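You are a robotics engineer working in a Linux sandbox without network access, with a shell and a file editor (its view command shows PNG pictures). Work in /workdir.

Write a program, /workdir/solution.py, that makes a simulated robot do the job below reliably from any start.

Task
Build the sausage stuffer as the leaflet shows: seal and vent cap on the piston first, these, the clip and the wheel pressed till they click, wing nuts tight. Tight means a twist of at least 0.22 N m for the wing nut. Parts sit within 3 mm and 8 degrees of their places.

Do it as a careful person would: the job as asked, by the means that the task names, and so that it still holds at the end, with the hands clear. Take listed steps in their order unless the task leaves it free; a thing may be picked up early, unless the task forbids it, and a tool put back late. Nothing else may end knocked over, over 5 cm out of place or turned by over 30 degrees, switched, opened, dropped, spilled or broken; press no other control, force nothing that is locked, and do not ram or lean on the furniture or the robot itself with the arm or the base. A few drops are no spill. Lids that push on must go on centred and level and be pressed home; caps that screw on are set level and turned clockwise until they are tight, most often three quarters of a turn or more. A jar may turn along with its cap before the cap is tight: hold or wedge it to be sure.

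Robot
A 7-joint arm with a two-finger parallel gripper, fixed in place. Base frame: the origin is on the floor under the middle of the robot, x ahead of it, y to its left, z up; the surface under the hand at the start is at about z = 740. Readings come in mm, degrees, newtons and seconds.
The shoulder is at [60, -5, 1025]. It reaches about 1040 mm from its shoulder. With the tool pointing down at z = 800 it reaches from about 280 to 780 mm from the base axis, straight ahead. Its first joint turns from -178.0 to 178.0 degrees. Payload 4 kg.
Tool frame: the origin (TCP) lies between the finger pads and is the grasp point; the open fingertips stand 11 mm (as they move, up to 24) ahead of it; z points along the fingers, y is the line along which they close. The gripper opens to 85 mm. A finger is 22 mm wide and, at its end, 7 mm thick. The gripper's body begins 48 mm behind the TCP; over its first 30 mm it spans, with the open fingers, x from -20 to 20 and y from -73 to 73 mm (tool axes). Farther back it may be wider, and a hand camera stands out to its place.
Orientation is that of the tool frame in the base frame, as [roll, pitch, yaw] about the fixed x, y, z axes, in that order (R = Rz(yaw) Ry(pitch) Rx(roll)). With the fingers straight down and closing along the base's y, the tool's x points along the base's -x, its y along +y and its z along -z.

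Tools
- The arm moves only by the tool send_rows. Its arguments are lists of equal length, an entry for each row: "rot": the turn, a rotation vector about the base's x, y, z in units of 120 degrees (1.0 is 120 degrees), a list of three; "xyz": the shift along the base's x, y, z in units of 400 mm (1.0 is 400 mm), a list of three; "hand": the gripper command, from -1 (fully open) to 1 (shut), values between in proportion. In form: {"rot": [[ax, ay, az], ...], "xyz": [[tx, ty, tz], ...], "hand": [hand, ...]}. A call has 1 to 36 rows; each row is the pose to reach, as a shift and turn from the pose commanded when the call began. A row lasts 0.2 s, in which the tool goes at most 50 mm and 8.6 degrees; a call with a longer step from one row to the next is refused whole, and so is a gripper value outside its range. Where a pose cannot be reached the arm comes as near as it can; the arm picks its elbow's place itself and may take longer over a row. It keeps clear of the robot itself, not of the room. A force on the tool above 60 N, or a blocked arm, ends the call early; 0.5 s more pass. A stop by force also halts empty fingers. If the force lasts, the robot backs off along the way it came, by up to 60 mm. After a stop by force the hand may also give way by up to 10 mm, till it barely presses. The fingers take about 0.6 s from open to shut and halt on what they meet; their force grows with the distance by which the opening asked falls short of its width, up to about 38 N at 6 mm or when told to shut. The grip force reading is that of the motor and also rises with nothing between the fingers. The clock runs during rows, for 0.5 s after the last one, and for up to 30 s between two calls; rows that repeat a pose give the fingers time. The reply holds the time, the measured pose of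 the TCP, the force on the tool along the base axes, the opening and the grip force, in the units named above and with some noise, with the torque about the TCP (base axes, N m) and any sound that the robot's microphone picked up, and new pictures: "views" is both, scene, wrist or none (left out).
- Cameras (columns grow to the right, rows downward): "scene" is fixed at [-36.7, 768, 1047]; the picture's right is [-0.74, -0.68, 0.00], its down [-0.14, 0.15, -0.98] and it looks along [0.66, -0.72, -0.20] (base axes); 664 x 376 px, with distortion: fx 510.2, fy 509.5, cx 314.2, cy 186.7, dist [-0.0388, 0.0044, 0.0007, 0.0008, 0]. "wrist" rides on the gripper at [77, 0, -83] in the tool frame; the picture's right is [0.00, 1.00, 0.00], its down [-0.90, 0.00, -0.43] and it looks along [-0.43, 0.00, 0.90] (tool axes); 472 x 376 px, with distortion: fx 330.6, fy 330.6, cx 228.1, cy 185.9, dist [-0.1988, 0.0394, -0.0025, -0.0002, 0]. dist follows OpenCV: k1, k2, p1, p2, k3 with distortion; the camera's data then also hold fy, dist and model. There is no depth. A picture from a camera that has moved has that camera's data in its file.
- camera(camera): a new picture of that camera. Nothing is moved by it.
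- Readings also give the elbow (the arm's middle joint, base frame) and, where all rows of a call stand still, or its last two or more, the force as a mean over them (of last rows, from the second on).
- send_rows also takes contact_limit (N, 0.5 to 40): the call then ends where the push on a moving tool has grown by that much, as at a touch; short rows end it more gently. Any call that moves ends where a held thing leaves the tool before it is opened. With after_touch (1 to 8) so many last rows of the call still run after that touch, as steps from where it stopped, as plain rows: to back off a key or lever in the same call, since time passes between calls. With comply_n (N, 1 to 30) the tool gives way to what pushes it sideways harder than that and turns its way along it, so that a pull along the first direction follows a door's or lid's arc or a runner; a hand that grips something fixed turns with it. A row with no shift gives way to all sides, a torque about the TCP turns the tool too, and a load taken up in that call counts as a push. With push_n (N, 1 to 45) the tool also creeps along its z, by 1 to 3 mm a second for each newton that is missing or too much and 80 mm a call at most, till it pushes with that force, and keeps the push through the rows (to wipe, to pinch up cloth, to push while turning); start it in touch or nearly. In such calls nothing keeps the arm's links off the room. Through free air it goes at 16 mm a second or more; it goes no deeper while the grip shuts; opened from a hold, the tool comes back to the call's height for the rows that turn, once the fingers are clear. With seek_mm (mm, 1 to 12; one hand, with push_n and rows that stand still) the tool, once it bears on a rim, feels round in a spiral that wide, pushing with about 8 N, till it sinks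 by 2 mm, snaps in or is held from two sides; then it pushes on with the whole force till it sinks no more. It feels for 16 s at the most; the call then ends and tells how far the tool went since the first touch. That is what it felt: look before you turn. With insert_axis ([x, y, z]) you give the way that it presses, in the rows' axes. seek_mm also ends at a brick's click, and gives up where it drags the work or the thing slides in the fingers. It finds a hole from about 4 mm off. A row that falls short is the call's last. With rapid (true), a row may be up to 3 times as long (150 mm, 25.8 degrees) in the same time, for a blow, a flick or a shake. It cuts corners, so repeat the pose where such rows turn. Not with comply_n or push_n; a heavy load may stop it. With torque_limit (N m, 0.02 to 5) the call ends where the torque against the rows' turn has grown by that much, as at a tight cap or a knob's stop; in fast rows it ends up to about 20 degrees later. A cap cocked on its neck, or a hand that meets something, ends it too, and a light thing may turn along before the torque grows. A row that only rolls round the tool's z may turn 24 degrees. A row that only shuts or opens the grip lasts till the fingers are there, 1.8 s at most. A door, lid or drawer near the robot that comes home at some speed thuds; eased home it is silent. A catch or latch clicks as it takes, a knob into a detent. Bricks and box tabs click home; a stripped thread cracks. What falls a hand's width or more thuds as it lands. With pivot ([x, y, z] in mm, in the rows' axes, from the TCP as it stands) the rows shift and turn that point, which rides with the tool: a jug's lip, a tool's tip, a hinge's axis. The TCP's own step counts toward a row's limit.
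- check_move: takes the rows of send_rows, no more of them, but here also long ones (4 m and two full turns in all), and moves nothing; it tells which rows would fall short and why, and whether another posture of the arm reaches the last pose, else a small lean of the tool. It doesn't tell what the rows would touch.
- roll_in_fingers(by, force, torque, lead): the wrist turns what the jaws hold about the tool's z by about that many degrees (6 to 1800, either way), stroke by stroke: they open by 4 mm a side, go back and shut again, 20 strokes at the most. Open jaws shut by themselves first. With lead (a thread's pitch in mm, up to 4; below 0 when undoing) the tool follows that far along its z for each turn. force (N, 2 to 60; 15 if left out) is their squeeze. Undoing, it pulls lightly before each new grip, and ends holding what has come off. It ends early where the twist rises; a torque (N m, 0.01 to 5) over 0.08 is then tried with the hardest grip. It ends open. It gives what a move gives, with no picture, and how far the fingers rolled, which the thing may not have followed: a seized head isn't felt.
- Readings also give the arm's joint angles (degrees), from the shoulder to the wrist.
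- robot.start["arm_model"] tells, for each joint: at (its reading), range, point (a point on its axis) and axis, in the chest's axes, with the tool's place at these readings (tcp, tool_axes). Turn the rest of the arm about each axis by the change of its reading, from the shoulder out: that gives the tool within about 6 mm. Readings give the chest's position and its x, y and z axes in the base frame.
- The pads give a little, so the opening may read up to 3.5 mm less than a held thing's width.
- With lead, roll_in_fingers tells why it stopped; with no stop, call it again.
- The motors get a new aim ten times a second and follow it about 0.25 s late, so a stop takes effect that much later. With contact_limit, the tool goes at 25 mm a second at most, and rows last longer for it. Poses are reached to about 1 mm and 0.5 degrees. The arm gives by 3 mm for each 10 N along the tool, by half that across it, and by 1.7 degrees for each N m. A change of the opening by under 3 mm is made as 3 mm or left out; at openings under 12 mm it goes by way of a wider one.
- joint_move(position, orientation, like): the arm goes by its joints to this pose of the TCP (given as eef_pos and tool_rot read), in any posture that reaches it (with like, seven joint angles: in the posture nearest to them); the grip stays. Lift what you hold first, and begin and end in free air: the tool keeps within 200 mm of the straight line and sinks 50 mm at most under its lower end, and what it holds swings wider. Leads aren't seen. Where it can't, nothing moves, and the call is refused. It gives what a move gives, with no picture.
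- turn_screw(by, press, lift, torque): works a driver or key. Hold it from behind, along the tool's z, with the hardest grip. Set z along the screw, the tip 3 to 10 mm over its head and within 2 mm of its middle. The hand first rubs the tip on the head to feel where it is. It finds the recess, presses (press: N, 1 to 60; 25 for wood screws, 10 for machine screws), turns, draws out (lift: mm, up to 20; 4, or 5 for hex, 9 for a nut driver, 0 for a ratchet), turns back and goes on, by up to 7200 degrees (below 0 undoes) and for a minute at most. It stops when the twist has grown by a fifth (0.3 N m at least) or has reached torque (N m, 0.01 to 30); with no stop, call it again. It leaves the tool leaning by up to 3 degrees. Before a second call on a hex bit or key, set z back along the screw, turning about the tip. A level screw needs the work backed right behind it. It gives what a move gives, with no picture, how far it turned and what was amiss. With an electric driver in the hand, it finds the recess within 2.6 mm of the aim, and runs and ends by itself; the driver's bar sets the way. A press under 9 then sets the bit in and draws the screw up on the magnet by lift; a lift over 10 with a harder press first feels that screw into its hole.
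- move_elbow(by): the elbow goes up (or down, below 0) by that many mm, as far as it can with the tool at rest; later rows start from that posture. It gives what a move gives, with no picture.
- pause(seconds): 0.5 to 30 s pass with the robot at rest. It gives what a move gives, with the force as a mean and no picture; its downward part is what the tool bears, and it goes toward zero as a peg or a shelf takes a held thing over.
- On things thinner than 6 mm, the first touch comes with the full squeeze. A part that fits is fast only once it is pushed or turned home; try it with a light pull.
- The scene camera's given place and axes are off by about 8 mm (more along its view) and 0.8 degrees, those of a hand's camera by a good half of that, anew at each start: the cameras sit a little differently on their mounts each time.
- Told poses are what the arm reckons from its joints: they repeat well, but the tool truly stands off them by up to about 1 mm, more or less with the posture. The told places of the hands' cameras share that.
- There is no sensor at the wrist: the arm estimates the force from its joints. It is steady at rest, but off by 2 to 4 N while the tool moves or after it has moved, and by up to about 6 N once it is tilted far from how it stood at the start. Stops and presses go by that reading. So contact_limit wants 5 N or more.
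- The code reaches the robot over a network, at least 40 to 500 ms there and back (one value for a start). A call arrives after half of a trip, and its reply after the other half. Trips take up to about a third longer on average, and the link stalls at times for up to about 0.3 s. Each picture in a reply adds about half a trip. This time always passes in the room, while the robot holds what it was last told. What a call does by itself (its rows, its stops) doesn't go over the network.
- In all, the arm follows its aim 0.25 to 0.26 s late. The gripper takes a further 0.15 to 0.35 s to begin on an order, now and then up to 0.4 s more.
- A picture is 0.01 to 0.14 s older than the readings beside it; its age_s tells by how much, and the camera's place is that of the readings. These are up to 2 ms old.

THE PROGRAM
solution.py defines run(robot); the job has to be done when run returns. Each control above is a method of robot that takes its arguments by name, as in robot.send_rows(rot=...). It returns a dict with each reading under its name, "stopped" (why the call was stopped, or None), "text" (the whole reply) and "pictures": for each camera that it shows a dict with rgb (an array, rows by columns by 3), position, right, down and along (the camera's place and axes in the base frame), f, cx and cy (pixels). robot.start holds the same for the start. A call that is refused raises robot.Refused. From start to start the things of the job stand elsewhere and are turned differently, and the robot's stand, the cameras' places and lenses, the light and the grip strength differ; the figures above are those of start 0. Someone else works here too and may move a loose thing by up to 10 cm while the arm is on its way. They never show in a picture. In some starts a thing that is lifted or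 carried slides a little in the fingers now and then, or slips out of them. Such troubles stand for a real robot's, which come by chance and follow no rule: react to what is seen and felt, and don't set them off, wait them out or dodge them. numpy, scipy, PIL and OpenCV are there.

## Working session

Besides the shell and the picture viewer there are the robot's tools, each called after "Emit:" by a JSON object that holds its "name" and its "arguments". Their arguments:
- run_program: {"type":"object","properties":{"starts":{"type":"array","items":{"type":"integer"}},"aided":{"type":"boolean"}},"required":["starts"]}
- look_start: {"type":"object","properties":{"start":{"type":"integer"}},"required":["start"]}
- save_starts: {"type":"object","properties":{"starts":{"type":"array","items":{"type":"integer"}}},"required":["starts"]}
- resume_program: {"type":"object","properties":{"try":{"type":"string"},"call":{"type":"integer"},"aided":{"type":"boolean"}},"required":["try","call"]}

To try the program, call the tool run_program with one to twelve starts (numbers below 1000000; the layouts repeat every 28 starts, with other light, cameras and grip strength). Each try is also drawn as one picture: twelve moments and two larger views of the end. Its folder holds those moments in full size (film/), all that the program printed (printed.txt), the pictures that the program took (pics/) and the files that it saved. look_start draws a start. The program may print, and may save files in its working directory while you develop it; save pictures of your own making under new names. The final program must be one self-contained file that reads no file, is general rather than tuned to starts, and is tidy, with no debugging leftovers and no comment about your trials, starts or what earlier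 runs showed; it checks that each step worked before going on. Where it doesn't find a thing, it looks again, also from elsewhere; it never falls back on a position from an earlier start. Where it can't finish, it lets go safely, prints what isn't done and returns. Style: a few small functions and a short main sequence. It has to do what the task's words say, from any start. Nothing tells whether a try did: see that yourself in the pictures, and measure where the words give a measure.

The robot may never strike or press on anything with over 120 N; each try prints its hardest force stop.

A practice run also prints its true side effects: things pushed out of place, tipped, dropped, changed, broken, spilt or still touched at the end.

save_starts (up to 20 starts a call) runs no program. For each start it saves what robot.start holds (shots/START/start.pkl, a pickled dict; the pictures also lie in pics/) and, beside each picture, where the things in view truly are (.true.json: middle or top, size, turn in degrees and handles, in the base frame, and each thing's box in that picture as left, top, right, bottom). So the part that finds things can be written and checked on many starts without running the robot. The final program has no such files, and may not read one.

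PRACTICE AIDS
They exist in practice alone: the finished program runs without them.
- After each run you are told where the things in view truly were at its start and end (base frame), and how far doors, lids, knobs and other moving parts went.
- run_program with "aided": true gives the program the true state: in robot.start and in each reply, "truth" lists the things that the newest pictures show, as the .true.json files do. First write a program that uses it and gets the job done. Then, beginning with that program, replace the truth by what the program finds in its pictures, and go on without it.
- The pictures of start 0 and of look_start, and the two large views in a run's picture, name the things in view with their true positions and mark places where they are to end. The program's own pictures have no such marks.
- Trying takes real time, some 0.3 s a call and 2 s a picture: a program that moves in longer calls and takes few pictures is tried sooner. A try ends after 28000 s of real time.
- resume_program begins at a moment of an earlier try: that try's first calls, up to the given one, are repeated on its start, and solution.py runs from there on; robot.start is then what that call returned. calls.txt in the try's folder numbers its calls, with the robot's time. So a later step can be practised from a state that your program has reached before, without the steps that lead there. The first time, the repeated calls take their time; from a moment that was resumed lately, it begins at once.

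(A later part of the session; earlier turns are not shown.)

```bash
cd /workdir; cat src/a_geometry.py src/b_robot.py src/c_parts.py
```

```text
"""Builds the sausage stuffer: finds each part with the hand camera, carries it to its seat and checks it."""
from dataclasses import dataclass, field, replace
from functools import cache, cached_property, partial
from itertools import cycle, islice, pairwise, product

import cv2
import numpy as np
from numpy.linalg import inv, norm
from scipy.spatial.transform import Rotation


class Trouble(Exception):
    """A step did not work out."""


# ---------------------------------------------------------------- poses (4 x 4; mm and degrees)

def frame(at=(0, 0, 0), rpy=(0, 0, 0)):
    pose = np.eye(4)
    pose[:3, :3], pose[:3, 3] = Rotation.from_euler('xyz', rpy, degrees=True).as_matrix(), at
    return pose


def twist(step):
    """The pose of a shift (first three numbers) and a rotation vector (last three)."""
    pose = np.eye(4)
    pose[:3, :3], pose[:3, 3] = Rotation.from_rotvec(step[3:], degrees=True).as_matrix(), step[:3]
    return pose


def change(old, new):
    """The shift and rotation vector, in base axes, that lead from one pose to another."""
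    turn = Rotation.from_matrix(new[:3, :3] @ old[:3, :3].T).as_rotvec(degrees=True)
    return np.r_[new[:3, 3] - old[:3, 3], turn]


def moved(pose, step):
    """The pose shifted, and turned about its own origin, in base axes."""
    new = twist(step) @ pose
    new[:3, 3] = pose[:3, 3] + step[:3]
    return new


def put(pose, points):
    return np.asarray(points) @ pose[:3, :3].T + pose[:3, 3]


def up(pose, height):
    return frame((0, 0, height)) @ pose


def spin(angle):
    return frame(rpy=(0, 0, angle))


def hand(yaw, tilt):
    """The fingers point down, tilted toward the heading yaw; the camera is on that side."""
    return frame(rpy=(180, -tilt, yaw))


def heading(x, y, *_):
    return np.degrees(np.arctan2(y, x))


def grid(*axes):
    return np.stack(np.meshgrid(*axes, indexing='ij'), -1)


# ---------------------------------------------------------------- shapes

def lathe(profile, at=(0, 0), sides=24, arc=(0, 360)):
    a = np.radians(np.linspace(*arc, sides + 1))
    return np.array([np.c_[at[0] + r * np.cos(a), at[1] + r * np.sin(a), 0 * a + z] for r, z in profile])


def tube(inner, outer, z0, z1, **more):
    return lathe([(inner, z0), (outer, z0), (outer, z1), (inner, z1), (inner, z0)], **more)


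def prism(corners, z0, z1):
    rim = np.array([*corners, corners[0]], float)
    hub = 0 * rim + rim[:-1].mean(0)
    return np.array([np.c_[xy, 0 * xy[:, 0] + z] for xy, z in ((hub, z0), (rim, z0), (rim, z1), (hub, z1))])


def box(x0, x1, y0, y1, z0, z1, r=0):
    (x0, x1), (y0, y1) = sorted((x0, x1)), sorted((y0, y1))
    centres = (x1 - r, y1 - r), (x0 + r, y1 - r), (x0 + r, y0 + r), (x1 - r, y0 + r)
    return prism([(x + r * np.cos(a), y + r * np.sin(a)) for k, (x, y) in enumerate(centres)
                  for a in (k + np.linspace(0, 1, 5 if r else 1)) * np.pi / 2], z0, z1)


def turned(solid, rpy, at=(0, 0, 0)):
    return put(frame(at, rpy), solid)


class Mesh:
    """Solids made of four-sided faces, which can tell their visible edges and what they hide."""

    def __init__(self, *solids, clear=False):
        self.solids, self.clear = solids, clear
        quads, edges, sides = [], [], []
        for solid in solids:
            q = np.stack([solid[:-1, :-1], solid[:-1, 1:], solid[1:, 1:], solid[1:, :-1]], 2)
            index = sum(map(len, quads)) + np.arange(q[..., 0, 0].size).reshape(q.shape[:2])
            quads.append(q.reshape(-1, 4, 3))
            edges += [q[:, :, :2].reshape(-1, 2, 3), q[:, :, ::3].reshape(-1, 2, 3)]
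            sides += [np.c_[index.ravel(), np.roll(index, 1, axis).ravel()] for axis in (0, 1)]
        self.quads, self.edges, self.sides = np.vstack(quads), np.vstack(edges), np.vstack(sides)
        self.corners = self.quads.reshape(-1, 3)
        self.bounds = grid(*zip(self.corners.min(0), self.corners.max(0))).reshape(-1, 3)
        normals = np.cross(self.quads[:, 2] - self.quads[:, 0], self.quads[:, 3] - self.quads[:, 1])
        self.normals = normals / norm(normals, axis=1, keepdims=True)
        self.lengths = norm(self.edges[:, 1] - self.edges[:, 0], axis=1)
        self.sharp = self.normals[self.sides].prod(1).sum(1) < 0.8

    @cache
    def surface(self, spacing):
        points = []
        for a, b, c, d in self.quads:
            spans = max(norm(b - a), norm(c - d)), max(norm(d - a), norm(c - b))
            s, t = grid(*(np.linspace(0, 1, int(span / spacing) + 2) for span in spans)).reshape(-1, 2, 1).swapaxes(0, 1)
            points.append((1 - t) * (a + s * (b - a)) + t * (d + s * (c - d)))
        return np.vstack(points)

    def facing(self, eye):
        return ((eye - self.quads[:, 0]) * self.normals).sum(1) > 0

    def outline(self, eye, spacing):
        """Points along the silhouette and the sharp edges that face the eye, and the edges' directions."""
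        front = self.facing(eye)[self.sides]
        shown = np.flatnonzero((front[:, 0] != front[:, 1]) | self.sharp & (front.any(1) | self.clear))
        ends = np.cumsum(self.lengths[shown])
        marks = np.arange(spacing / 2, ends[-1], spacing)
        which = np.searchsorted(ends, marks)
        a, b = self.edges[shown[which]].swapaxes(0, 1)
        along = (b - a) / norm(b - a, axis=1, keepdims=True)
        return b - along * (ends[which] - marks)[:, None], along

    def hides(self, eye, points):
        front = self.facing(eye) & (not self.clear)
        rays, normals, points = self.quads[front] - eye, self.normals[front], points - eye
        behind = points @ normals.T < (normals * rays[:, 0]).sum(1) - 0.4
        for k in range(4):
            behind &= points @ np.cross(rays[:, k], rays[:, k - 1]).T >= -1e-3
        return behind.any(1)


# ---------------------------------------------------------------- the robot

TABLE = 740
CRUISE = TABLE + 205                     # the hand and its load travel above this height
SHOULDER = np.array([60, 0, 1025])
UPPER_ARM, FOREARM, WRIST = 420.8, 314.4, 309.6
LENS, LENS_AXIS = np.array([77, 0, -83]), np.array([-0.43, 0, 0.903])
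OPEN = 85


def fingertip(gap):
    """How far the fingertips stand ahead of the TCP at that opening."""
    return np.sqrt(57.15 ** 2 - (gap / 2 - 6.2) ** 2) - 33.15


@cache
def gripper(gap, whole=True):
    """The hand in the tool frame; if not whole, only what the hand camera sees of it."""
    z, y = fingertip(gap), gap / 2
    outlines = [(11.3, [(y, z), (y, z - 38), (y + 7, z - 38), (y + 7, z)]),
                (11.3, [(y + 7, z - 1), (y + 7, z - 38), (y + 15, z - 34), (y + 13, z - 12)]),
                (14, [(y + 15, z - 33), (y + 4, z - 42), (y + 22, z - 58), (y + 32, z - 49)]),
                (20, [(y + 10, z - 37), (y + 1, z - 42), (8, -74), (19, -82), (y + 14, z - 47)]),
                (14, [(y + 32, z - 49), (y + 20, z - 52), (30, -90), (68, -92)])]
    fingers = [turned(prism(outline, -half, half), (90, 0, yaw)) for half, outline in outlines for yaw in (90, -90)]
    body = [box(-20, 20, -45, 45, -100, -50), box(-40, 40, -40, 40, -145, -100), box(-62, -28, -15, 15, -120, -82),
            box(35, 98, -16, 16, -125, -80), box(-46, 46, -46, 46, -355, -145), box(40, 80, -47, 47, -170, -135)]
    return Mesh(*fingers, *body * whole)


def wrist(pose):
    return put(pose, (0, 0, -WRIST)) - SHOULDER


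def joints(pose, like=np.zeros(7)):
    """The joint angles that reach the pose with the elbow up and the wrist as near to the given angles as can be."""
    x, y, z = wrist(pose)
    span = np.clip(norm((x, y, z)), UPPER_ARM - FOREARM + 1, UPPER_ARM + FOREARM - 1)
    bend = np.degrees(np.arccos((span ** 2 - UPPER_ARM ** 2 - FOREARM ** 2) / (2 * UPPER_ARM * FOREARM)))
    lift = np.degrees(np.arccos((span ** 2 + UPPER_ARM ** 2 - FOREARM ** 2) / (2 * span * UPPER_ARM)))
    swing, lean = heading(x, y), heading(z, np.hypot(x, y)) - lift
    rest = frame(rpy=(0, lean + bend, swing)).T @ pose
    tilt = heading(rest[2, 2], norm(rest[:2, 2]))
    ways = [np.array([swing, lean, 0, bend, -heading(*side * rest[:, 2]), side * tilt, heading(*side * rest[2, :2])])
            for side in (1, -1)]
    return min(ways, key=lambda q: norm((q - like)[4:] * (1.5, 0, 1)))


def posture(q):
    """The pose of the tool at these joint angles."""
    upper = frame(SHOULDER, (0, q[1], q[0])) @ frame((0, 0, UPPER_ARM), (0, 0, -q[2]))
    lower = frame(rpy=(0, q[3], 0)) @ frame((0, 0, FOREARM), (0, 0, -q[4]))
    return upper @ lower @ frame(rpy=(0, q[5], 0)) @ frame((0, 0, WRIST), (0, 0, 180 - q[6]))


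def strain(pose, above):
    """How near the arm gets to its limits on the way down to the pose; 1 or more is out of reach."""
    top = joints(above)
    return (abs(np.array([top, joints(pose, top)])[:, 3:] - (81, 0, 0, 0)) / (59, 150, 110, 160)).max()


def cruising(pose, load=None):
    """The pose raised until the hand and its load (points in the tool frame) are above all parts."""
    points = gripper(0).corners if load is None else np.vstack([gripper(0).corners, load])
    return up(pose, max(0, CRUISE - put(pose, points)[:, 2].min()))


def drawn_in(pose):
    """The pose drawn toward the robot as far as the arm's length demands."""
    x, y, z = wrist(pose)
    excess = max(0, 1 - np.sqrt(722 ** 2 - z ** 2) / np.hypot(x, y))
    return frame((-x * excess, -y * excess, 0)) @ pose


class Arm:
    """Moves the robot; all steps are reckoned from the measured pose."""

    def __init__(self, robot):
        self.robot, self.opening, self.clicks = robot, OPEN, 0
        self.load, self.soft = None, False                   # the held part's points in the tool frame; whether it gives way
        self.note(robot.start)

    def note(self, reply):
        """Takes in the robot's reply and tells why the call was stopped, if it was."""
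        self.reply, self.pose, self.gap = reply, frame(reply['eef_pos'], reply['tool_rot']), reply['finger_gap']
        self.angles, self.force = np.array(reply['joint angles']), np.array(reply.get('mean force', reply['contact_force']))
        self.torque = reply['ft_torque'][2]
        self.clicks += any(sound in reply.get('heard', '') for sound in ('snap', 'click'))
        emptied = 'left the tool' in (reply['stopped'] or '')
        if self.load is not None and (emptied or self.gap < self.opening + 2 and not self.soft):
            self.load = None
            raise Trouble('it slipped out of the fingers')
        return None if emptied else reply['stopped']

    def picture(self):
        return self.robot.camera(camera='wrist')['pictures']['wrist']

    def order(self, steps):
        steps, grip = np.array(steps, float), 1 - 2 * self.opening / OPEN
        return dict(xyz=(steps[:, :3] / 400).tolist(), rot=(steps[:, 3:] / 120).tolist(), hand=[grip] * len(steps))

    def rows(self, steps, **options):
        return self.note(self.robot.send_rows(**self.order(steps), **options))

    def reaches(self, poses):
        """Tells whether the arm could go through these poses."""
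        return 'would fall short' not in self.robot.check_move(**self.order([change(self.pose, pose) for pose in poses]))

    def shift(self, step, pace=40, sweep=6, **options):
        """Goes straight by that step, at most pace mm and sweep degrees a row; tells why it stopped early, if so."""
        count = int(max(norm(step[:3]) / pace, norm(step[3:]) / sweep)) + 1
        for done in range(0, count, 34):
            marks = np.arange(1, min(34, count - done) + 1)
            if self.rows(np.outer([*marks, marks[-1]], step) / count, **options):
                return self.reply['stopped']

    def move(self, pose, **options):
        for _ in range(3):
            if self.shift(change(self.pose, pose), **options):
                raise Trouble('the hand met something')
            if norm(change(self.pose, pose)) < 3:
                return
        if norm(change(self.pose, pose)) > 5:
            raise Trouble('a pose was out of reach')

    def follow(self, poses):
        """Goes through poses that lie a row apart."""
        for done in range(0, len(poses), 34):
            self.move(poses[done])
            if self.rows([change(self.pose, pose) for pose in poses[done:done + 35]]):
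                raise Trouble('the hand met something')

    def settle(self, pose, point=(0, 0, 0), **options):
        """Moves to the pose again and again, as the joints stick a little, until that point of the tool is just there."""
        for tolerance in np.linspace(0.25, 0.7, 10):
            self.move(pose, **options)
            if norm((put(self.pose, point) - put(pose, point)) * (1, 1, 0.4)) < tolerance:
                return

    def aloft(self, q):
        return drawn_in(cruising(posture(q), self.load))

    def hop(self, pose, like):
        """Goes to the pose by the joints or, if that is refused, in short straight steps along the same way."""
        angles = Rotation.from_matrix(pose[:3, :3]).as_euler('xyz', degrees=True)
        try:
            reply = self.robot.joint_move(position=pose[:3, 3].tolist(), orientation=angles.tolist(), like=like.tolist())
        except self.robot.Refused:
            for q in np.linspace(self.angles, like, 7)[1:-1]:
                self.move(self.aloft(q))
            return self.move(pose)
        if self.note(reply):
            raise Trouble('the arm met something')

    def rise(self):
        """Goes straight up until the hand and its load are above all parts."""
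        top = drawn_in(cruising(self.pose, self.load))
        if top[2, 3] > self.pose[2, 3] + 2:
            self.move(top)

    def travel(self, pose):
        """Goes straight up, across by the joints, and straight down to the pose."""
        self.rise()
        end = drawn_in(cruising(pose, self.load))
        now, then = self.angles, joints(end)
        hops = int(np.max(np.abs(then - now) / (45, 35, 60, 45, 50, 40, 170))) + 1
        for q in np.linspace(now, then, hops + 1)[1:-1]:
            self.hop(self.aloft(q), q)
        self.hop(end, then)
        self.move(pose)

    def grip(self, opening):
        opening = np.clip(opening, 0, OPEN)
        if opening != self.opening:
            self.opening = opening
            self.rows(np.zeros((3, 6)))

    def lower(self, depth):
        """Goes down slowly by that depth, or until it touches something."""
        self.shift((0, 0, -depth, 0, 0, 0), pace=2, contact_limit=6)

    def bear(self, force, free):
        """Pushes straight down with that force, or until something clicks; free is the reading in free air."""
        clicks = self.clicks
        for _ in range(14):
            excess = self.force - free - (0, 0, force)
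            if self.clicks > clicks or abs(excess[2]) < 1.5:
                break
            step = np.clip(excess * (0.2, 0.2, 0.6), (-1, -1, -4), (1, 1, 6))
            self.rows([[*step, 0, 0, 0]] * 3)

    def feel(self):
        """Feels round for the hole, bearing on its rim, and pushes in."""
        self.rows(np.zeros((3, 6)), push_n=8, seek_mm=4, insert_axis=[0, 0, -1])

    def wring(self, torque):
        """Turns clockwise in small steps until the twist reads that much at rest; tells whether it came to that."""
        for _ in range(15):
            self.rows([[0, 0, 0, 0, 0, -2.5]] * 3)
            if self.torque > torque:
                return True

    def turn(self, angle, sweep, **options):
        """Turns clockwise about the vertical, at most sweep degrees a row; tells why it stopped early, if so."""
        return self.shift((0, 0, 0, 0, 0, -angle), sweep=sweep, **options)


# ---------------------------------------------------------------- the kit

@dataclass(eq=False)
class Grip:
    pose: np.ndarray                     # of the tool, in the part's frame
    width: float
    cost: float
    play: float = 0                      # how much narrower the part may get between the pads, by turning or giving way
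    soft: bool = False                   # whether it gives way so far that the gap tells nothing


def grips(width, spot, depth, yaws, tilts, rest=np.eye(4)):
    """Grips on a resting part whose pads reach down to the spot (turned by the yaw) and bear on depth mm above it."""
    pad = grid(np.arange(-11, 12), [0], fingertip(width) - np.arange(38)).reshape(-1, 3)
    found = []
    for yaw, tilt in product(yaws, tilts):
        points = put(hand(0, tilt), pad)
        low = points[:, 2].min()
        x, y, _ = points[points[:, 2] < low + depth].mean(0)
        pose = inv(rest) @ spin(yaw) @ frame(np.subtract(spot, (x, y, low))) @ hand(0, tilt)
        found.append(Grip(pose, width, abs(tilt - tilts[0]) / 40))
    return found


@dataclass(eq=False)
class Part:
    name: str
    mesh: Mesh
    colour: tuple
    grips: list                          # grips that can seat it
    spares: list = ()                    # further grips, good for moving it on the table
    tamps: list = ()                     # for a part that clicks: ways to press on it with the fingertips
    rest: np.ndarray = field(default_factory=frame)      # its pose when it lies at the table's origin
    marks: list = ()                     # details that tell which way a round part faces
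    ways: list = (0,)                    # the turns about the vertical in which it can go on its seat
    host: 'Part' = None
    seat: np.ndarray = None              # its place in the host's frame
    hovers: tuple = ()                   # the heights above its seat at which it is lined up
    jam: float = 0                       # if it stops higher above its seat than this, it has not gone in
    short: float = 0                     # how far above its seat the fingers have to let go of it
    feels: bool = False                  # whether the grip on it is firm enough to feel for the seat
    push: float = 0                      # the force with which the grip presses it home


# Colours are ranges of redness, blueness, brightness and (for some) purpleness, as logarithms relative to the table's.
GREEN = (-0.08, 0.08), (-0.09, 0.08), (-1.3, 0.6)
RED = (0.25, 3), (-0.2, 0.5), (-3, 0.6)
ORANGE = (0.35, 1.2), (-1.5, -0.2), (-1.3, 0.5)
BLUE = (-1, 0.05), (0.25, 1.2), (-1.5, 0.5)
WHITE = (0, 0.27), (0.03, 0.27), (0, 1.5), (0.1, 1)
BLACK = (0.04, 0.3), (0.04, 0.3), (-2.5, 0)
STEEL = (0, 0.27), (0.04, 0.27), (-1.5, 1.5), (0.1, 1)
GLASS = (0.04, 0.17), (0.04, 0.17), (-0.7, 0.3)
GREYS = WHITE, BLACK, STEEL, GLASS

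ROUND = range(0, 360, 15)
LEANING = 0, 20, 40
CAP_REST, NOZZLE_REST = frame((8, 0, 6.3), (0, -90, 0)), frame((0, 0, 15.7), (8, 0, 0))
WING = (7, 2), (13.4, 5.1), (17.9, 14.8), (16.4, 18.9), (10.9, 18.5), (7, 10.7)
STUB = tube(0, 2.8, 19.1, 27, at=(19.4, 0))[:4]
THIMBLE = lathe([(0, 10), (3.2, 10), (3.2, 0), (5.8, 0), (6.4, 13.4), (5.8, 14.7), (4.3, 15.6), (0, 16)])
OUTLET = turned(tube(7, 10.7, 39, 49.7), (90, 0, 0), (0, 0, 18))

STAND = Part(
    'stand', Mesh(box(-84.1, 84.1, -69.7, 51.1, 2.3, 13.1, 13), tube(40, 44.2, 13.1, 23, sides=40, arc=(-71, 251)),
                  box(-10.1, 10.1, -69.7, -56.2, 13.1, 22.3),
                  *(solid for s in (1, -1) for solid in (
                      box(s * 16.8, s * 21.9, -63.5, -47.6, 13.1, 49.3), box(s * 12.8, s * 16.8, -50.3, -47.6, 13.1, 44.3),
                      box(s * 10.4, s * 16.8, -63.5, -56.2, 13.1, 44.3),
                      lathe([(0, 13.1), (7, 13.1), (7, 141.6), (3.8, 141.6), (3.8, 169), (0, 169)], (s * 62, 0))))),
    RED, grips(44, (-55.5, 0, 22), 26, [90], (25, 35, 15, 45)))
PISTON = Part(
    'piston', Mesh(lathe([(0, 0), (35.3, 0), (35.3, 8.4), (27.9, 8.4), (27.9, 19.1), (0, 19.1)], sides=48), STUB,
                   lathe([(0, 19.1), (5.8, 19.1), (5.8, 152.3), (4.1, 152.3), (4.1, 164), (0, 164)])),
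    WHITE, grips(11.6, (0, 0, 124), 28, ROUND, (15, 0, 30, 45)),
    marks=[Mesh(STUB), Mesh(turned(THIMBLE, (0, 0, 0), (19.4, 0, 21)))],
    host=STAND, seat=frame((0, 0, 19)), hovers=(122,), jam=12, feels=True, push=15)
SEAL = Part(
    'seal', Mesh(tube(29.9, 35.3, 0, 9.5, sides=48)),
    ORANGE, [grip for y in (32.5, -32.5) for grip in grips(5.4, (0, y, 3), 6.5, ROUND, [50])],
    spares=grips(5.4, (0, 32.5, 2), 7.5, ROUND, LEANING)
    + [replace(grip, cost=2) for y in (32.5, -32.5) for grip in grips(5.4, (0, y, 5), 4.5, ROUND, (30, 45, 60))],
    tamps=grips(59, (0, 0, 9.5), 1, ROUND, (56, 62)), ways=ROUND,
    host=PISTON, seat=frame((0, 0, 9)), hovers=(170, 25), jam=14, short=8.5)
CAP = Part(
    'vent cap', Mesh(THIMBLE),
    BLUE, grips(12.6, (-4, 0, 1.2), 8, [0], [55], CAP_REST) + grips(12.6, (4.5, 0, 1.2), 8, [180], [-42], CAP_REST),
    spares=grips(12.6, (0, 0, 1.5), 9, (0, 180), LEANING, CAP_REST) + grips(16, (0, 0, 1.5), 9, (90, 270), LEANING, CAP_REST),
    tamps=grips(0, (-2.5, 0, 16), 1, (165, 180, 195), (60, 65)), rest=CAP_REST, ways=range(-30, 31, 15),
    host=PISTON, seat=frame((19.4, 0, 20)), hovers=(24, 13), jam=5.8, short=4)
BARREL = Part(
    'barrel', Mesh(lathe([(0, 0), (38.8, 0), (38.8, 115), (35.8, 115), (35.8, 5), (0, 5)], sides=48), OUTLET, clear=True),
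    GLASS, grips(78, (0, 0, 87), 28, ROUND, (0, 15, 30, 45)), marks=[Mesh(OUTLET)],
    host=STAND, seat=frame((0, 0, 14)), hovers=(50,), jam=4, feels=True, push=8)
NOZZLE = Part(
    'nozzle', Mesh(turned(box(-15.7, 15.7, -15.5, 15.5, -1.9, 1.9), (90, 0, 0)),
                   turned(lathe([(0, 1.9), (9.6, 1.9), (6.7, 70), (0, 70)]), (90, 0, 0))),
    WHITE, grips(17.6, (-29, 0, 3), 14, [90], (25, 35, 45), NOZZLE_REST),
    spares=grips(17.6, (-29, 0, 3), 14, [90], (10, -10), NOZZLE_REST) + grips(17.6, (29, 0, 3), 14, [270], LEANING, NOZZLE_REST),
    rest=NOZZLE_REST, host=STAND, seat=frame((0, -53.7, 31.5)), hovers=(46, 37), jam=8, push=8)
CLIP = Part(
    'clip', Mesh(box(-25.5, 25.5, -7.8, 7.8, 12, 16.2), *(box(s * 23, s * 25.5, -7.8, 7.8, 0, 12) for s in (1, -1))),
    BLACK, grips(51.5, (0, 0, 2), 14, (90, 270), (35, 45)),
    spares=grips(15.6, (0, 0, 3), 13, (0, 180), LEANING) + grips(51.5, (0, 0, 2), 14, (90, 270), (0, 15)),
    tamps=grips(0, (0, 0, 16.2), 1, (90, 270), (35, 45)), ways=(0, 180),
    host=STAND, seat=frame((0, -55.5, 39)), hovers=(25,), jam=6.5, feels=True, push=33)
CROSSHEAD = Part(
    'crosshead', Mesh(box(-76, 76, -13.8, 13.8, 0, 14, 9), tube(7.2, 12.9, 14, 22),
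                      *(tube(4.5, 4.51, 14, 14.01, at=(x, 0), sides=16) for x in (62, -62))),
    RED, grips(27.6, (0, 0, 3), 11, (0, 180), (0, 15, 30)), spares=grips(27.6, (0, 0, 3), 11, (0, 180), [45]), ways=(0, 180),
    host=STAND, seat=frame((0, 0, 142)), hovers=(52,), jam=7, feels=True, push=8)
NUTS = [Part(
    'wing nut', Mesh(lathe([(4, 0), (8.3, 0), (6.8, 10.7), (4, 10.7), (4, 0)]),
                     *(turned(prism(WING, -1.6, 1.6), (90, 0, yaw)) for yaw in (0, 180))),
    STEEL, grips(15.2, (0, 0, 2), 9, (0, 180), [0]),
    spares=grips(15.2, (0, 0, 2), 9, (0, 180), (20, 40)) + grips(35.8, (0, 0, 4), 14, (90, 270), LEANING), ways=ROUND,
    host=STAND, seat=frame((x, 0, 156)), hovers=(26,), jam=10.5, feels=True, push=4) for x in (62, -62)]
WHEEL = Part(
    'wheel', Mesh(lathe([(4.8, 12), (4.8, 0), (11, 0), (11, 12)]),
                  lathe([(0, 12), (29.6, 12.5), (29.6, 21.5), (26, 24), (0, 25)], sides=10)),
    BLACK, grips(57.5, (0, 0, 10), 12, range(0, 360, 36), (0, 15, 30)),
    spares=grips(57.5, (0, 0, 10), 12, range(0, 360, 36), [45]),
    tamps=grips(0, (0, 0, 25), 1, ROUND, (0, 15, 30)), ways=ROUND[::2],
    host=STAND, seat=frame((0, 0, 171)), hovers=(24,), jam=6.5, feels=True, push=28)
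KIT = [STAND, SEAL, CAP, BARREL, NOZZLE, CLIP, PISTON, CROSSHEAD, *NUTS, WHEEL]


def clears(grip, part):
    """Tells whether the hand's body keeps off the part in that grip."""
    x, _, z = put(inv(grip.pose), part.mesh.surface(3)).T
    return not ((z < -42) & (abs(x) < 26) | (z < -74) & (abs(x - 18) < 86)).any()


def pinches(part, pose):
    """Makeshift grips on the part as it happens to lie: across its middle, wherever the pads bear opposite each other."""
    rest = frame(-put(pose, part.mesh.surface(1.5)).mean(0)) @ pose
    found = []
    for yaw, share in product(ROUND, (0.1, 0.5)):
        points = put(spin(-yaw) @ rest, part.mesh.surface(1.5))
        low, top = points[:, 2].min(), points[:, 2].max()
        low = max(low + share * (top - low), top - 50)
        if not len(points := points[(abs(points[:, 0]) < 11) & (points[:, 2] > low + 1.5)]):
            continue
        left, right = (points[s * points[:, 1] > (s * points[:, 1]).max() - 1] for s in (1, -1))
        width = np.ptp(points[:, 1])
        skew = norm(np.maximum(0, np.maximum(left.min(0) - right.max(0), right.min(0) - left.max(0)))[::2]) / width
        if width < (20 if part is SEAL else 79) and skew < 0.3:
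            level = grips(width, (0, left[:, 1].max() - width / 2, low), 14, [yaw], LEANING, rest)
            found += [Grip(grip.pose @ frame(rpy=(roll, 0, 0)), width, grip.cost + share + 10 * skew, max(0, width - 7))
                      for roll in (0, 12, -12) for grip in level]
    return [grip for grip in found if clears(grip, part)]


class Fall:
    """Another way in which a part can lie. Turning it by that angle about y is a step back to its usual rest.
    Twins are the turns about its own axis that leave it lying just the same."""

    def __init__(self, part, rpy, turn, width, x, z, depth, rolls=(0,), twins=(0,), leans=None, **feel):
        def laid(angle):
            pose = frame(rpy=(0, angle, 0)) @ frame(rpy=rpy)
            points = put(pose, part.mesh.corners)
            return frame(-points.min(0) - np.ptp(points, axis=0) * (0.5, 0.5, 0)) @ pose

        def leaning(forward, backward):
            return (grips(width, (x, 0, z), depth, [0], forward, self.rest)
                    + grips(width, (-x, 0, z), depth, [180], backward, self.rest))
        self.part, self.rest, self.onto, self.twins = part, laid(0), laid(turn), twins
        self.turns = [replace(grip, **feel) for grip in leaning(*leans or ([max(turn / 2, turn - 45)], [-min(turn / 2, 45)]))]
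        self.holds = [Grip(spin(roll) @ grip.pose, width, grip.cost, **feel) for roll in rolls
                      for grip in leaning(*[(0, 15, -15, 30, -30, 45, -45)] * 2) if clears(grip, part)]


FLIP = Fall(SEAL, (0, 180, 0), 112, 70.6, 0, 2.5, 7, twins=ROUND, leans=([60], [-45]), play=20, soft=True)
FALLS = [FLIP,
         Fall(SEAL, (0, -90, 0), 70, 70.6, 0, 28, 14, (0, 25, -25), play=20, soft=True),
         Fall(CAP, (0, 0, 180), 60, 12.6, -3, 1.5, 11, twins=ROUND),
         Fall(BARREL, (0, -90, 0), 90, 78, -40, 28, 15, (0, 20, -20)),
         Fall(BARREL, (0, 180, 145), 90, 78, -5, 87, 28),
         Fall(NOZZLE, (-90, 0, 90), 98, 17, -7.5, 20, 12),
         Fall(CLIP, (-90, 0, 90), 90, 51.5, -9.5, 1.5, 14),
         Fall(CLIP, (180, 0, 90), 90, 51.5, -9.5, 1.5, 14, twins=(0, 180)),
         Fall(PISTON, (0, -101.5, 0), 101.5, 11.6, 10, 12, 15, (0, 20, -20)),
         Fall(CROSSHEAD, (-90, 0, 90), 60, 25.8, -18.5, 2.5, 11),
         Fall(CROSSHEAD, (0, 180, 0), 105, 27.6, 0, 8, 13, twins=(0, 180)),
         *(Fall(nut, (-98, s * 14, 90 - s * 2), 64, 35.5, -3.5, 0.3, 8, leans=([], [-4]), play=21)
           for nut in NUTS for s in (1, -1)),
         *(Fall(nut, (-121, 0, 90), 82, 35.8, -7, 0.3, 5, leans=([], [-22]), play=21) for nut in NUTS),
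         Fall(WHEEL, (0, -37, 0), 37, 57.5, 0, 11, 18),
         Fall(WHEEL, (0, 180, 0), 105, 57.5, 0, 1.5, 11, twins=range(0, 360, 36))]


def rests(part):
    """The part's pose at the table's origin after each of its falls, and after none."""
    return {None: part.rest} | {fall: fall.rest for fall in FALLS if fall.part is part}


def ends(part, pose):
    """The pose, and the same with the part turned end for end."""
    return pose, pose @ frame((0, 0, part.mesh.corners[:, 2].max()), (180, 0, 0))


@cache
def joined(part, fitted):
    """The part's mesh with those of the fitted parts that sit on it."""
    riders = [put(rider.seat, solid) for rider in fitted if rider.host is part for solid in joined(rider, fitted).solids]
    return Mesh(*part.mesh.solids, *riders) if riders else part.mesh
```

```bash
cd /workdir; cat src/d_vision.py src/e_search.py
```

```text
# ---------------------------------------------------------------- pictures

class Shot:
    """A picture of the hand camera. Things in it are pairs of a mesh and a pose."""

    def __init__(self, picture, tool, gap):
        self.picture, self.tool, self.fingers = picture, tool, (gripper(round(gap), False), tool)
        self.image = cv2.GaussianBlur(picture['rgb'].astype(np.float32), (0, 0), 0.7)
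        self.camera = np.eye(4)
        self.camera[:3] = np.transpose([picture[key] for key in ('right', 'down', 'along', 'position')])

    def pixels(self, points, pose=np.eye(4)):
        """Where points, given in a frame with that pose, lie in the picture."""
        points = put(inv(self.camera) @ pose, points)
        x, y = np.moveaxis(np.clip(points[..., :2] / np.maximum(points[..., 2:], 1), -1.2, 1.2), -1, 0)
        p, (k1, k2, p1, p2, _) = self.picture, self.picture['dist']
        r = x * x + y * y
        gain = 1 + k1 * r + k2 * r * r
        return np.stack([p['cx'] + p['f'] * (x * gain + 2 * p1 * x * y + p2 * (r + 2 * x * x)),
                         p['cy'] + p['fy'] * (y * gain + p1 * (r + 2 * y * y) + 2 * p2 * x * y)], -1)

    def shows(self, pixels):
        return ((pixels > 3) & (pixels < np.array(self.image.shape[1::-1]) - 4)).all(-1)

    def cover(self, things, margin=2):
        """The mask of the pixels that the things cover."""
        mask = np.zeros(self.image.shape[:2], np.uint8)
        for mesh, pose in things:
            for quad in self.pixels(mesh.quads, pose).round().astype(np.int32):
                cv2.fillConvexPoly(mask, quad, 1)
        return cv2.dilate(mask, np.ones((2 * margin + 1,) * 2)) > 0

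    def coloured(self, colour, table):
        """The mask of the pixels that have this colour."""
        r, g, b = np.moveaxis(np.log((cv2.GaussianBlur(self.image, (0, 0), 0.7) + 6) / (table + 6)), -1, 0)
        tones = r - g, b - g, g, r + b - 2 * g
        return np.all([(low < tone) & (tone < high) for tone, (low, high) in zip(tones, colour)], 0)

    def sees(self, points, mesh, pose, others):
        """Which of the mesh's points are in the picture, and not hidden."""
        seen = self.shows(self.pixels(points, pose))
        for blind, at in (self.fingers, (mesh, pose), *others):
            seen[seen] = ~blind.hides(put(inv(at), self.camera[:3, 3]), put(inv(at) @ pose, points[seen]))
        return seen

    def fill(self, mask, mesh, pose, others):
        """The share of the mesh's visible surface that lies in the mask."""
        points = mesh.surface(2)
        pixels = self.pixels(points[self.sees(points, mesh, pose, others)], pose).round().astype(int)
        return mask[pixels[:, 1], pixels[:, 0]].sum() / (len(pixels) + 10)

    def edges(self, mesh, pose, others):
        """The mesh's visible edge points, their pixels and the edges' normals in the picture."""
        eye = put(inv(pose), self.camera[:3, 3])
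        scale = norm(eye) / self.picture['f']
        points, along = mesh.outline(eye, 3 * scale)
        pixels = self.pixels(points, pose)
        along = self.pixels(points + along * scale, pose) - pixels
        seen = self.sees(points, mesh, pose, others) & (norm(along, axis=1) > 0.3)
        return points[seen], pixels[seen], along[seen, ::-1] * (1, -1) / norm(along[seen], axis=1, keepdims=True)

    @cached_property
    def grain(self):
        """For each pixel, the doubled angle of its gradient as a vector, whose length nears 1 on an edge."""
        y, x = np.gradient(self.image, axis=(0, 1)) / np.sqrt(self.image.mean(2, keepdims=True) + 20)
        xx, xy, yy = (cv2.GaussianBlur(term.sum(2), (0, 0), 0.6) for term in (x * x, x * y, y * y))
        return np.dstack([xx - yy, 2 * xy]) * (~self.cover([self.fingers]) / (xx + yy + 0.15))[..., None]

    def rate(self, pixels, normals):
        """How clearly an edge with that normal lies at each pixel (up to 1)."""
        x, y = normals.T
        return (sample(self.grain, pixels) * np.c_[x * x - y * y, 2 * x * y]).sum(-1)

    def seek(self, pixels, normals, reach):
        """How far along each normal the likeliest edge lies, and how strong it is."""
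        marks = np.arange(-reach - 1, reach + 1.1, 0.5)
        lines = pixels[:, None] + marks[:, None] * normals[:, None]
        shade = np.mean([sample(self.image, lines + normals[:, None, ::-1] * (side, -side), cv2.INTER_CUBIC)
                         for side in (-1.2, 0, 1.2)], 0)
        slope = norm(shade[:, 2:] - shade[:, :-2], axis=2) / np.sqrt(shade[:, 1:-1].mean(2).clip(0) + 20)
        a, b, c, marks = slope[:, :-2], slope[:, 1:-1], slope[:, 2:], marks[2:-2]
        merit = np.where((b >= a) & (b > c), np.sqrt(b) * np.exp(-(marks / reach) ** 2), 0)
        best = np.arange(len(pixels)), merit.argmax(1)
        a, b, c = a[best], b[best], c[best]
        return marks[best[1]] + (a - c) / np.minimum(a - 2 * b + c, -1e-6) / 4, np.where(merit[best] > 0, b, 0)


def sample(image, pixels, kind=cv2.INTER_LINEAR):
    """The image's values at a table of pixels; zero outside it."""
    return cv2.remap(image.astype(np.float32), pixels.astype(np.float32), None, kind)


def scan(mesh, pose, shots, others, shifts):
    """For each of the shifts, how many of the mesh's edges it puts on those of the pictures."""
    merit = -norm(shifts, axis=1) / 10
    for shot in shots:
        points, _, normals = shot.edges(mesh, pose, others)
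        if len(points):
            merit += shot.rate(shot.pixels(put(pose, points) + shifts[:, None]), normals).sum(1)
    return merit


def fit(mesh, shots, others, place, spread, start, reaches):
    """Finds the numbers x, each about zero within its spread, at which the mesh's edges at the pose place(x, shot)
    lie on those of the pictures. Also tells what share of its edges were found there."""
    x = np.divide(start, np.maximum(spread, 1e-6))
    for reach in reaches:
        rows = [np.zeros((0, len(x) + 2))]
        for shot in shots:
            points, pixels, normals = shot.edges(mesh, place(x * spread, shot), others)
            if len(points):
                nudged = (place((x + dx) * spread, shot) for dx in np.eye(len(x)) / 100)
                slopes = [100 * ((shot.pixels(points, pose) - pixels) * normals).sum(1) for pose in nudged]
                rows.append(np.column_stack([*slopes, *shot.seek(pixels, normals, reach)]))
        *slopes, offsets, strengths = np.vstack(rows).T
        slopes, trust, step = np.array(slopes), np.minimum(strengths / 0.6, 1) ** 2, 0 * x
        for k in range(6):
            weights = trust / (1 + ((offsets - step @ slopes) / (reach / (3 + k) + 0.15)) ** 2) / 4
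            step = np.linalg.solve(slopes * weights @ slopes.T + np.eye(len(x)), slopes * weights @ offsets - x)
        x += step
    return x * spread, (trust * np.exp(-(offsets - step @ slopes) ** 2)).sum() / (len(trust) + 10) * (1.4 if mesh.clear else 1)


SLIDING = 20, 20, 0, 0, 0, 20            # how far a part can be off on the table: along x, y, z and about them
SLIPPING = 2.5, 0.8, 2.5, 1, 4, 1        # the same in the fingers, in the tool's axes
FINE = 4, 3, 2, 2


def align(mesh, pose, shots, others, spread=SLIDING, axes=None):
    """The pose near the given one that the pictures show, and how well they show it (0 to 1)."""
    axes = frame(pose[:3, 3]) if axes is None else axes
    shots = [shot for shot in shots if shot.shows(shot.pixels(mesh.corners, pose)).any()]

    def place(x, shot=None):
        return axes @ twist(x) @ inv(axes) @ pose
    shifts = grid(*(np.arange(-n, n + 1) for n in np.minimum(np.multiply(spread[:3], 3.2), 8).astype(int))).reshape(-1, 3)
    turns = grid(*((0, -2, 2, -4, 4, -6, 6) if s > 3 else [0] for s in spread[3:])).reshape(-1, 3)
    merits = np.array([scan(mesh, place(np.r_[0, 0, 0, turn]), shots, others, shifts @ axes[:3, :3].T) for turn in turns])
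    turn, shift = np.unravel_index(merits.argmax(), merits.shape)
    starts = {(0,) * 6, (*shifts[shift], *turns[turn])}
    x, match = max((fit(mesh, shots, others, place, spread, start, FINE) for start in starts), key=lambda found: found[1])
    return place(x), match


def tumble(mesh, pose, masks, others):
    """Like align, for a thing that may lie askew on another. Masks tell where each picture has its colour.
    Poses are drawn at random, lifted toward the camera and tilted, and then ever closer about the best ones."""
    body = np.random.permutation(mesh.surface(2))[:100]
    pivot = put(pose, body).mean(0)
    shots = [shot for shot in masks if shot.shows(shot.pixels(mesh.corners, pose)).any()] or list(masks)
    ray = np.r_[shots[0].camera[:3, 3] - pivot, 0, 0, 0]
    steps = np.random.normal(0, (4, 4, 2, 15, 15, 15), (400, 6)) + np.random.uniform(0, 40, (400, 1)) * ray / ray[2]

    def place(x, shot=None):
        return frame(pivot) @ twist(best.mean(0) + x) @ frame(-pivot) @ pose

    def scattered(points):
        turns = Rotation.from_rotvec(-steps[:, 3:], degrees=True).as_matrix()
        return (put(pose, points) - pivot) @ turns + pivot + steps[:, None, :3]
    for k in range(12):
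        low = scattered(body)[..., 2].min(1) - TABLE
        merit = -abs(low - low.clip(-2, 40)) / 5 - norm(steps[:, 3:], axis=1) / 400
        for shot in shots:
            merit += sample(masks[shot], shot.pixels(scattered(body))).mean(1)
            if k > 1 and len((edges := shot.edges(mesh, place(0), others))[0]):
                merit += shot.rate(shot.pixels(scattered(edges[0][::2])), edges[2][::2]).sum(1) / (len(edges[0]) / 2 + 5)
        best = steps[merit.argsort()[-40:]]
        steps = np.random.multivariate_normal(best.mean(0), 1.7 * np.cov(best.T), len(steps))
    x, match = fit(mesh, shots, others, place, (5, 5, 5, 8, 8, 8), np.zeros(6), (6,) + FINE)
    return place(x), match


def calibrate(pose, shots):
    """The stand's pose, and the error in the camera's told place, from views of the stand."""
    def place(x, shot):
        return shot.camera @ inv(twist(x[6:])) @ inv(shot.camera) @ moved(pose, x[:6])
    x, match = fit(STAND.mesh, shots, [], place, SLIDING + (8, 8, 8, 1, 1, 1), np.zeros(12), (14, 12, 10, 8, 6) + FINE)
    return moved(pose, x[:6]), twist(x[6:]), match


def orient(part, pose, shots, others, angles=range(0, 360, 3), least=-np.inf):
    """The pose turned about the part's axis so that one of its marks lies where the pictures show it;
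    if none shows with more than the least merit, it is turned by the first of the angles."""
    def merit(mark, pose):
        seen = [(shot, *shot.edges(mark, pose, [(part.mesh, pose), *others])[1:]) for shot in shots]
        return sum((shot.rate(pixels[None], normals) - 0.25).sum() for shot, pixels, normals in seen if len(pixels))
    options = product(part.marks, (pose @ spin(angle) for angle in angles))
    return max(options, key=lambda pair: max(least, merit(*pair)))[1]


def pallor(pose, shot):
    """How light the barrel is where it should be at that pose: at its milky bottom or, if it lies, at its white rim."""
    if abs(pose[2, 2]) > 0.7:
        rings = put(pose, lathe([(20, 0)], sides=48))
    else:
        rings = put(pose, lathe([(38.8, z) for z in range(108, 118)], sides=48))
        rings = rings[:, rings[0, :, 2] > rings[0, :, 2].mean() + 25]
    return np.log(np.median(sample(shot.image[..., 0], shot.pixels(rings)), axis=1).max() + 6)


def hollow(pose, shots):
    """How much darker than its rim the middle of the lying cap's end is: over 0.7 at a hole, and just 0.7 if unseen."""
    shot = min(shots, key=lambda shot: put(inv(pose), shot.camera[:3, 3])[2])
    eye = put(inv(pose), shot.camera[:3, 3])
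    if -eye[2] < 0.45 * norm(eye):
        return 0.7
    face = grid(np.arange(-2.5, 2.6, 0.5), np.arange(-6, 6.1, 0.5), [0])[:, :, 0]
    blue = cv2.blur(sample(shot.image, shot.pixels(face, pose))[..., 2], (3, 3)) + 4
    return np.log(np.minimum(blue[:, :8].max(1), blue[:, -8:].max(1)) / blue[:, 9:-9].min(1)).max()


# ---------------------------------------------------------------- searching the table

CORNER, CELLS = np.array([150, -500]), (900, 1400)           # of the table's maps, whose cells are 1 mm wide


def plane(height, middle=CORNER, radius=np.inf):
    """Points 2 mm apart at that height above the table: all over it, or around a middle."""
    low, high = np.maximum(CORNER, middle[:2] - radius), np.minimum(CORNER + CELLS, middle[:2] + radius)
    return grid(np.arange(low[0], high[0], 2), np.arange(low[1], high[1], 2), [TABLE + height])[:, :, 0]


def table_colour(shots):
    """The commonest colour ahead of the robot."""
    ahead = plane(0, np.array([590, 200]), 200)[::3, ::3]
    colours = np.vstack([sample(shot.image, shot.pixels(ahead))[shot.shows(shot.pixels(ahead))] for shot in shots])
    tints = np.log(colours[:, ::2] + 6) - np.log(colours[:, 1:2] + 6)
    counts, *marks = np.histogram2d(*tints.T, bins=[np.arange(-1, 1, 0.04)] * 2)
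    peak = [mark[k] + 0.02 for mark, k in zip(marks, np.unravel_index(counts.argmax(), counts.shape))]
    return np.median(colours[norm(tints - peak, axis=1) < 0.06], axis=0)


def spot(part, rest, shots, others, table, middle=CORNER, radius=np.inf):
    """The likeliest poses of the part in that rest, with how well its colour fills its outline and the table's surrounds it."""
    body = put(rest, part.mesh.surface(1.5))
    slabs = (body[abs(body[:, 2] - level) < 13.5] for level in range(13, 120, 13))
    body = max(slabs, key=lambda slab: len(np.unique(slab[:, :2] // 2, axis=0)))            # its broadest layer
    colours = [part.colour] + [SEAL.colour, CAP.colour] * (part is PISTON) + [STEEL] * (part is PISTON and rest is not part.rest)
    centre = (body.min(0) + body.max(0)) / 2
    points, sums = plane(centre[2], middle, radius), 0
    for shot in shots:
        own = np.any([shot.coloured(colour, table) for colour in colours], 0)
        masks = own, shot.coloured(GREEN, table), np.ones(own.shape)
        sums += sample(np.dstack(masks) * ~shot.cover([shot.fingers, *others])[..., None], shot.pixels(points))
    own, green, _ = np.moveaxis(2 * sums / (sums[..., 2:] + 0.1) - 1, -1, 0)
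    yaws, merits = range(0, 360, 360 if part in (SEAL, PISTON) and rest is part.rest else 10), []
    for yaw in yaws:
        half = int(norm(body - centre, axis=1).max() / 2) + 8
        inside = np.zeros((2 * half + 1,) * 2, np.float32)
        inside[tuple((put(spin(yaw), body - centre)[:, :2] / 2 + half).round().astype(int).T)] = 1
        halo = cv2.dilate(inside, np.ones((13, 13))) - cv2.dilate(inside, np.ones((5, 5)))
        merits.append(cv2.filter2D(own, -1, inside / inside.sum()) + cv2.filter2D(green / 3 - own, -1, halo / halo.sum()))
    merits = np.array(merits) / 2.33
    for _ in range(3):
        turn, x, y = np.unravel_index(merits.argmax(), merits.shape)
        for k in range(turn, turn - len(yaws), -3):
            if k == turn or merits[k, x, y] > max(0.5, merits[turn, x, y] - 0.12):
                yield frame(points[x, y], (0, 0, yaws[k])) @ frame(-centre) @ rest, merits[turn, x, y]
        merits[:, norm(points - points[x, y], axis=2) < 25] = -1


def chart(shots, things, table):
    """A height map of what else stands on the table: each spot is as high as no picture sees past it."""
    def seen(masks, level):
        return np.any([sample(mask, shot.pixels(plane(level))) > 0.5 for mask, shot in zip(masks, shots)], 0)
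    greens = [np.uint8(shot.coloured(GREEN, table) & ~shot.cover([shot.fingers])) for shot in shots]
    greens = [cv2.morphologyEx(green, cv2.MORPH_OPEN, np.ones((3, 3))) for green in greens]
    bare = cv2.erode(np.uint8(seen(greens, 0)), np.ones((9, 9)))
    outlines, _ = cv2.findContours(bare, cv2.RETR_EXTERNAL, cv2.CHAIN_APPROX_SIMPLE)
    taken = cv2.fillConvexPoly(np.zeros(plane(0).shape[:2], np.uint8), cv2.convexHull(max(outlines, key=cv2.contourArea)), 1)
    heights, clear = TABLE - 1 + np.float32(taken), [green | shot.cover(things, 4) for green, shot in zip(greens, shots)]
    for low, high in pairwise((4, 25, 50, 90, 140, 200, 270)):
        taken = cv2.morphologyEx(taken & ~seen(clear, low), cv2.MORPH_OPEN, np.ones((5, 5)))
        heights[taken > 0] = TABLE + high
    return heights.repeat(2, 0).repeat(2, 1)
```

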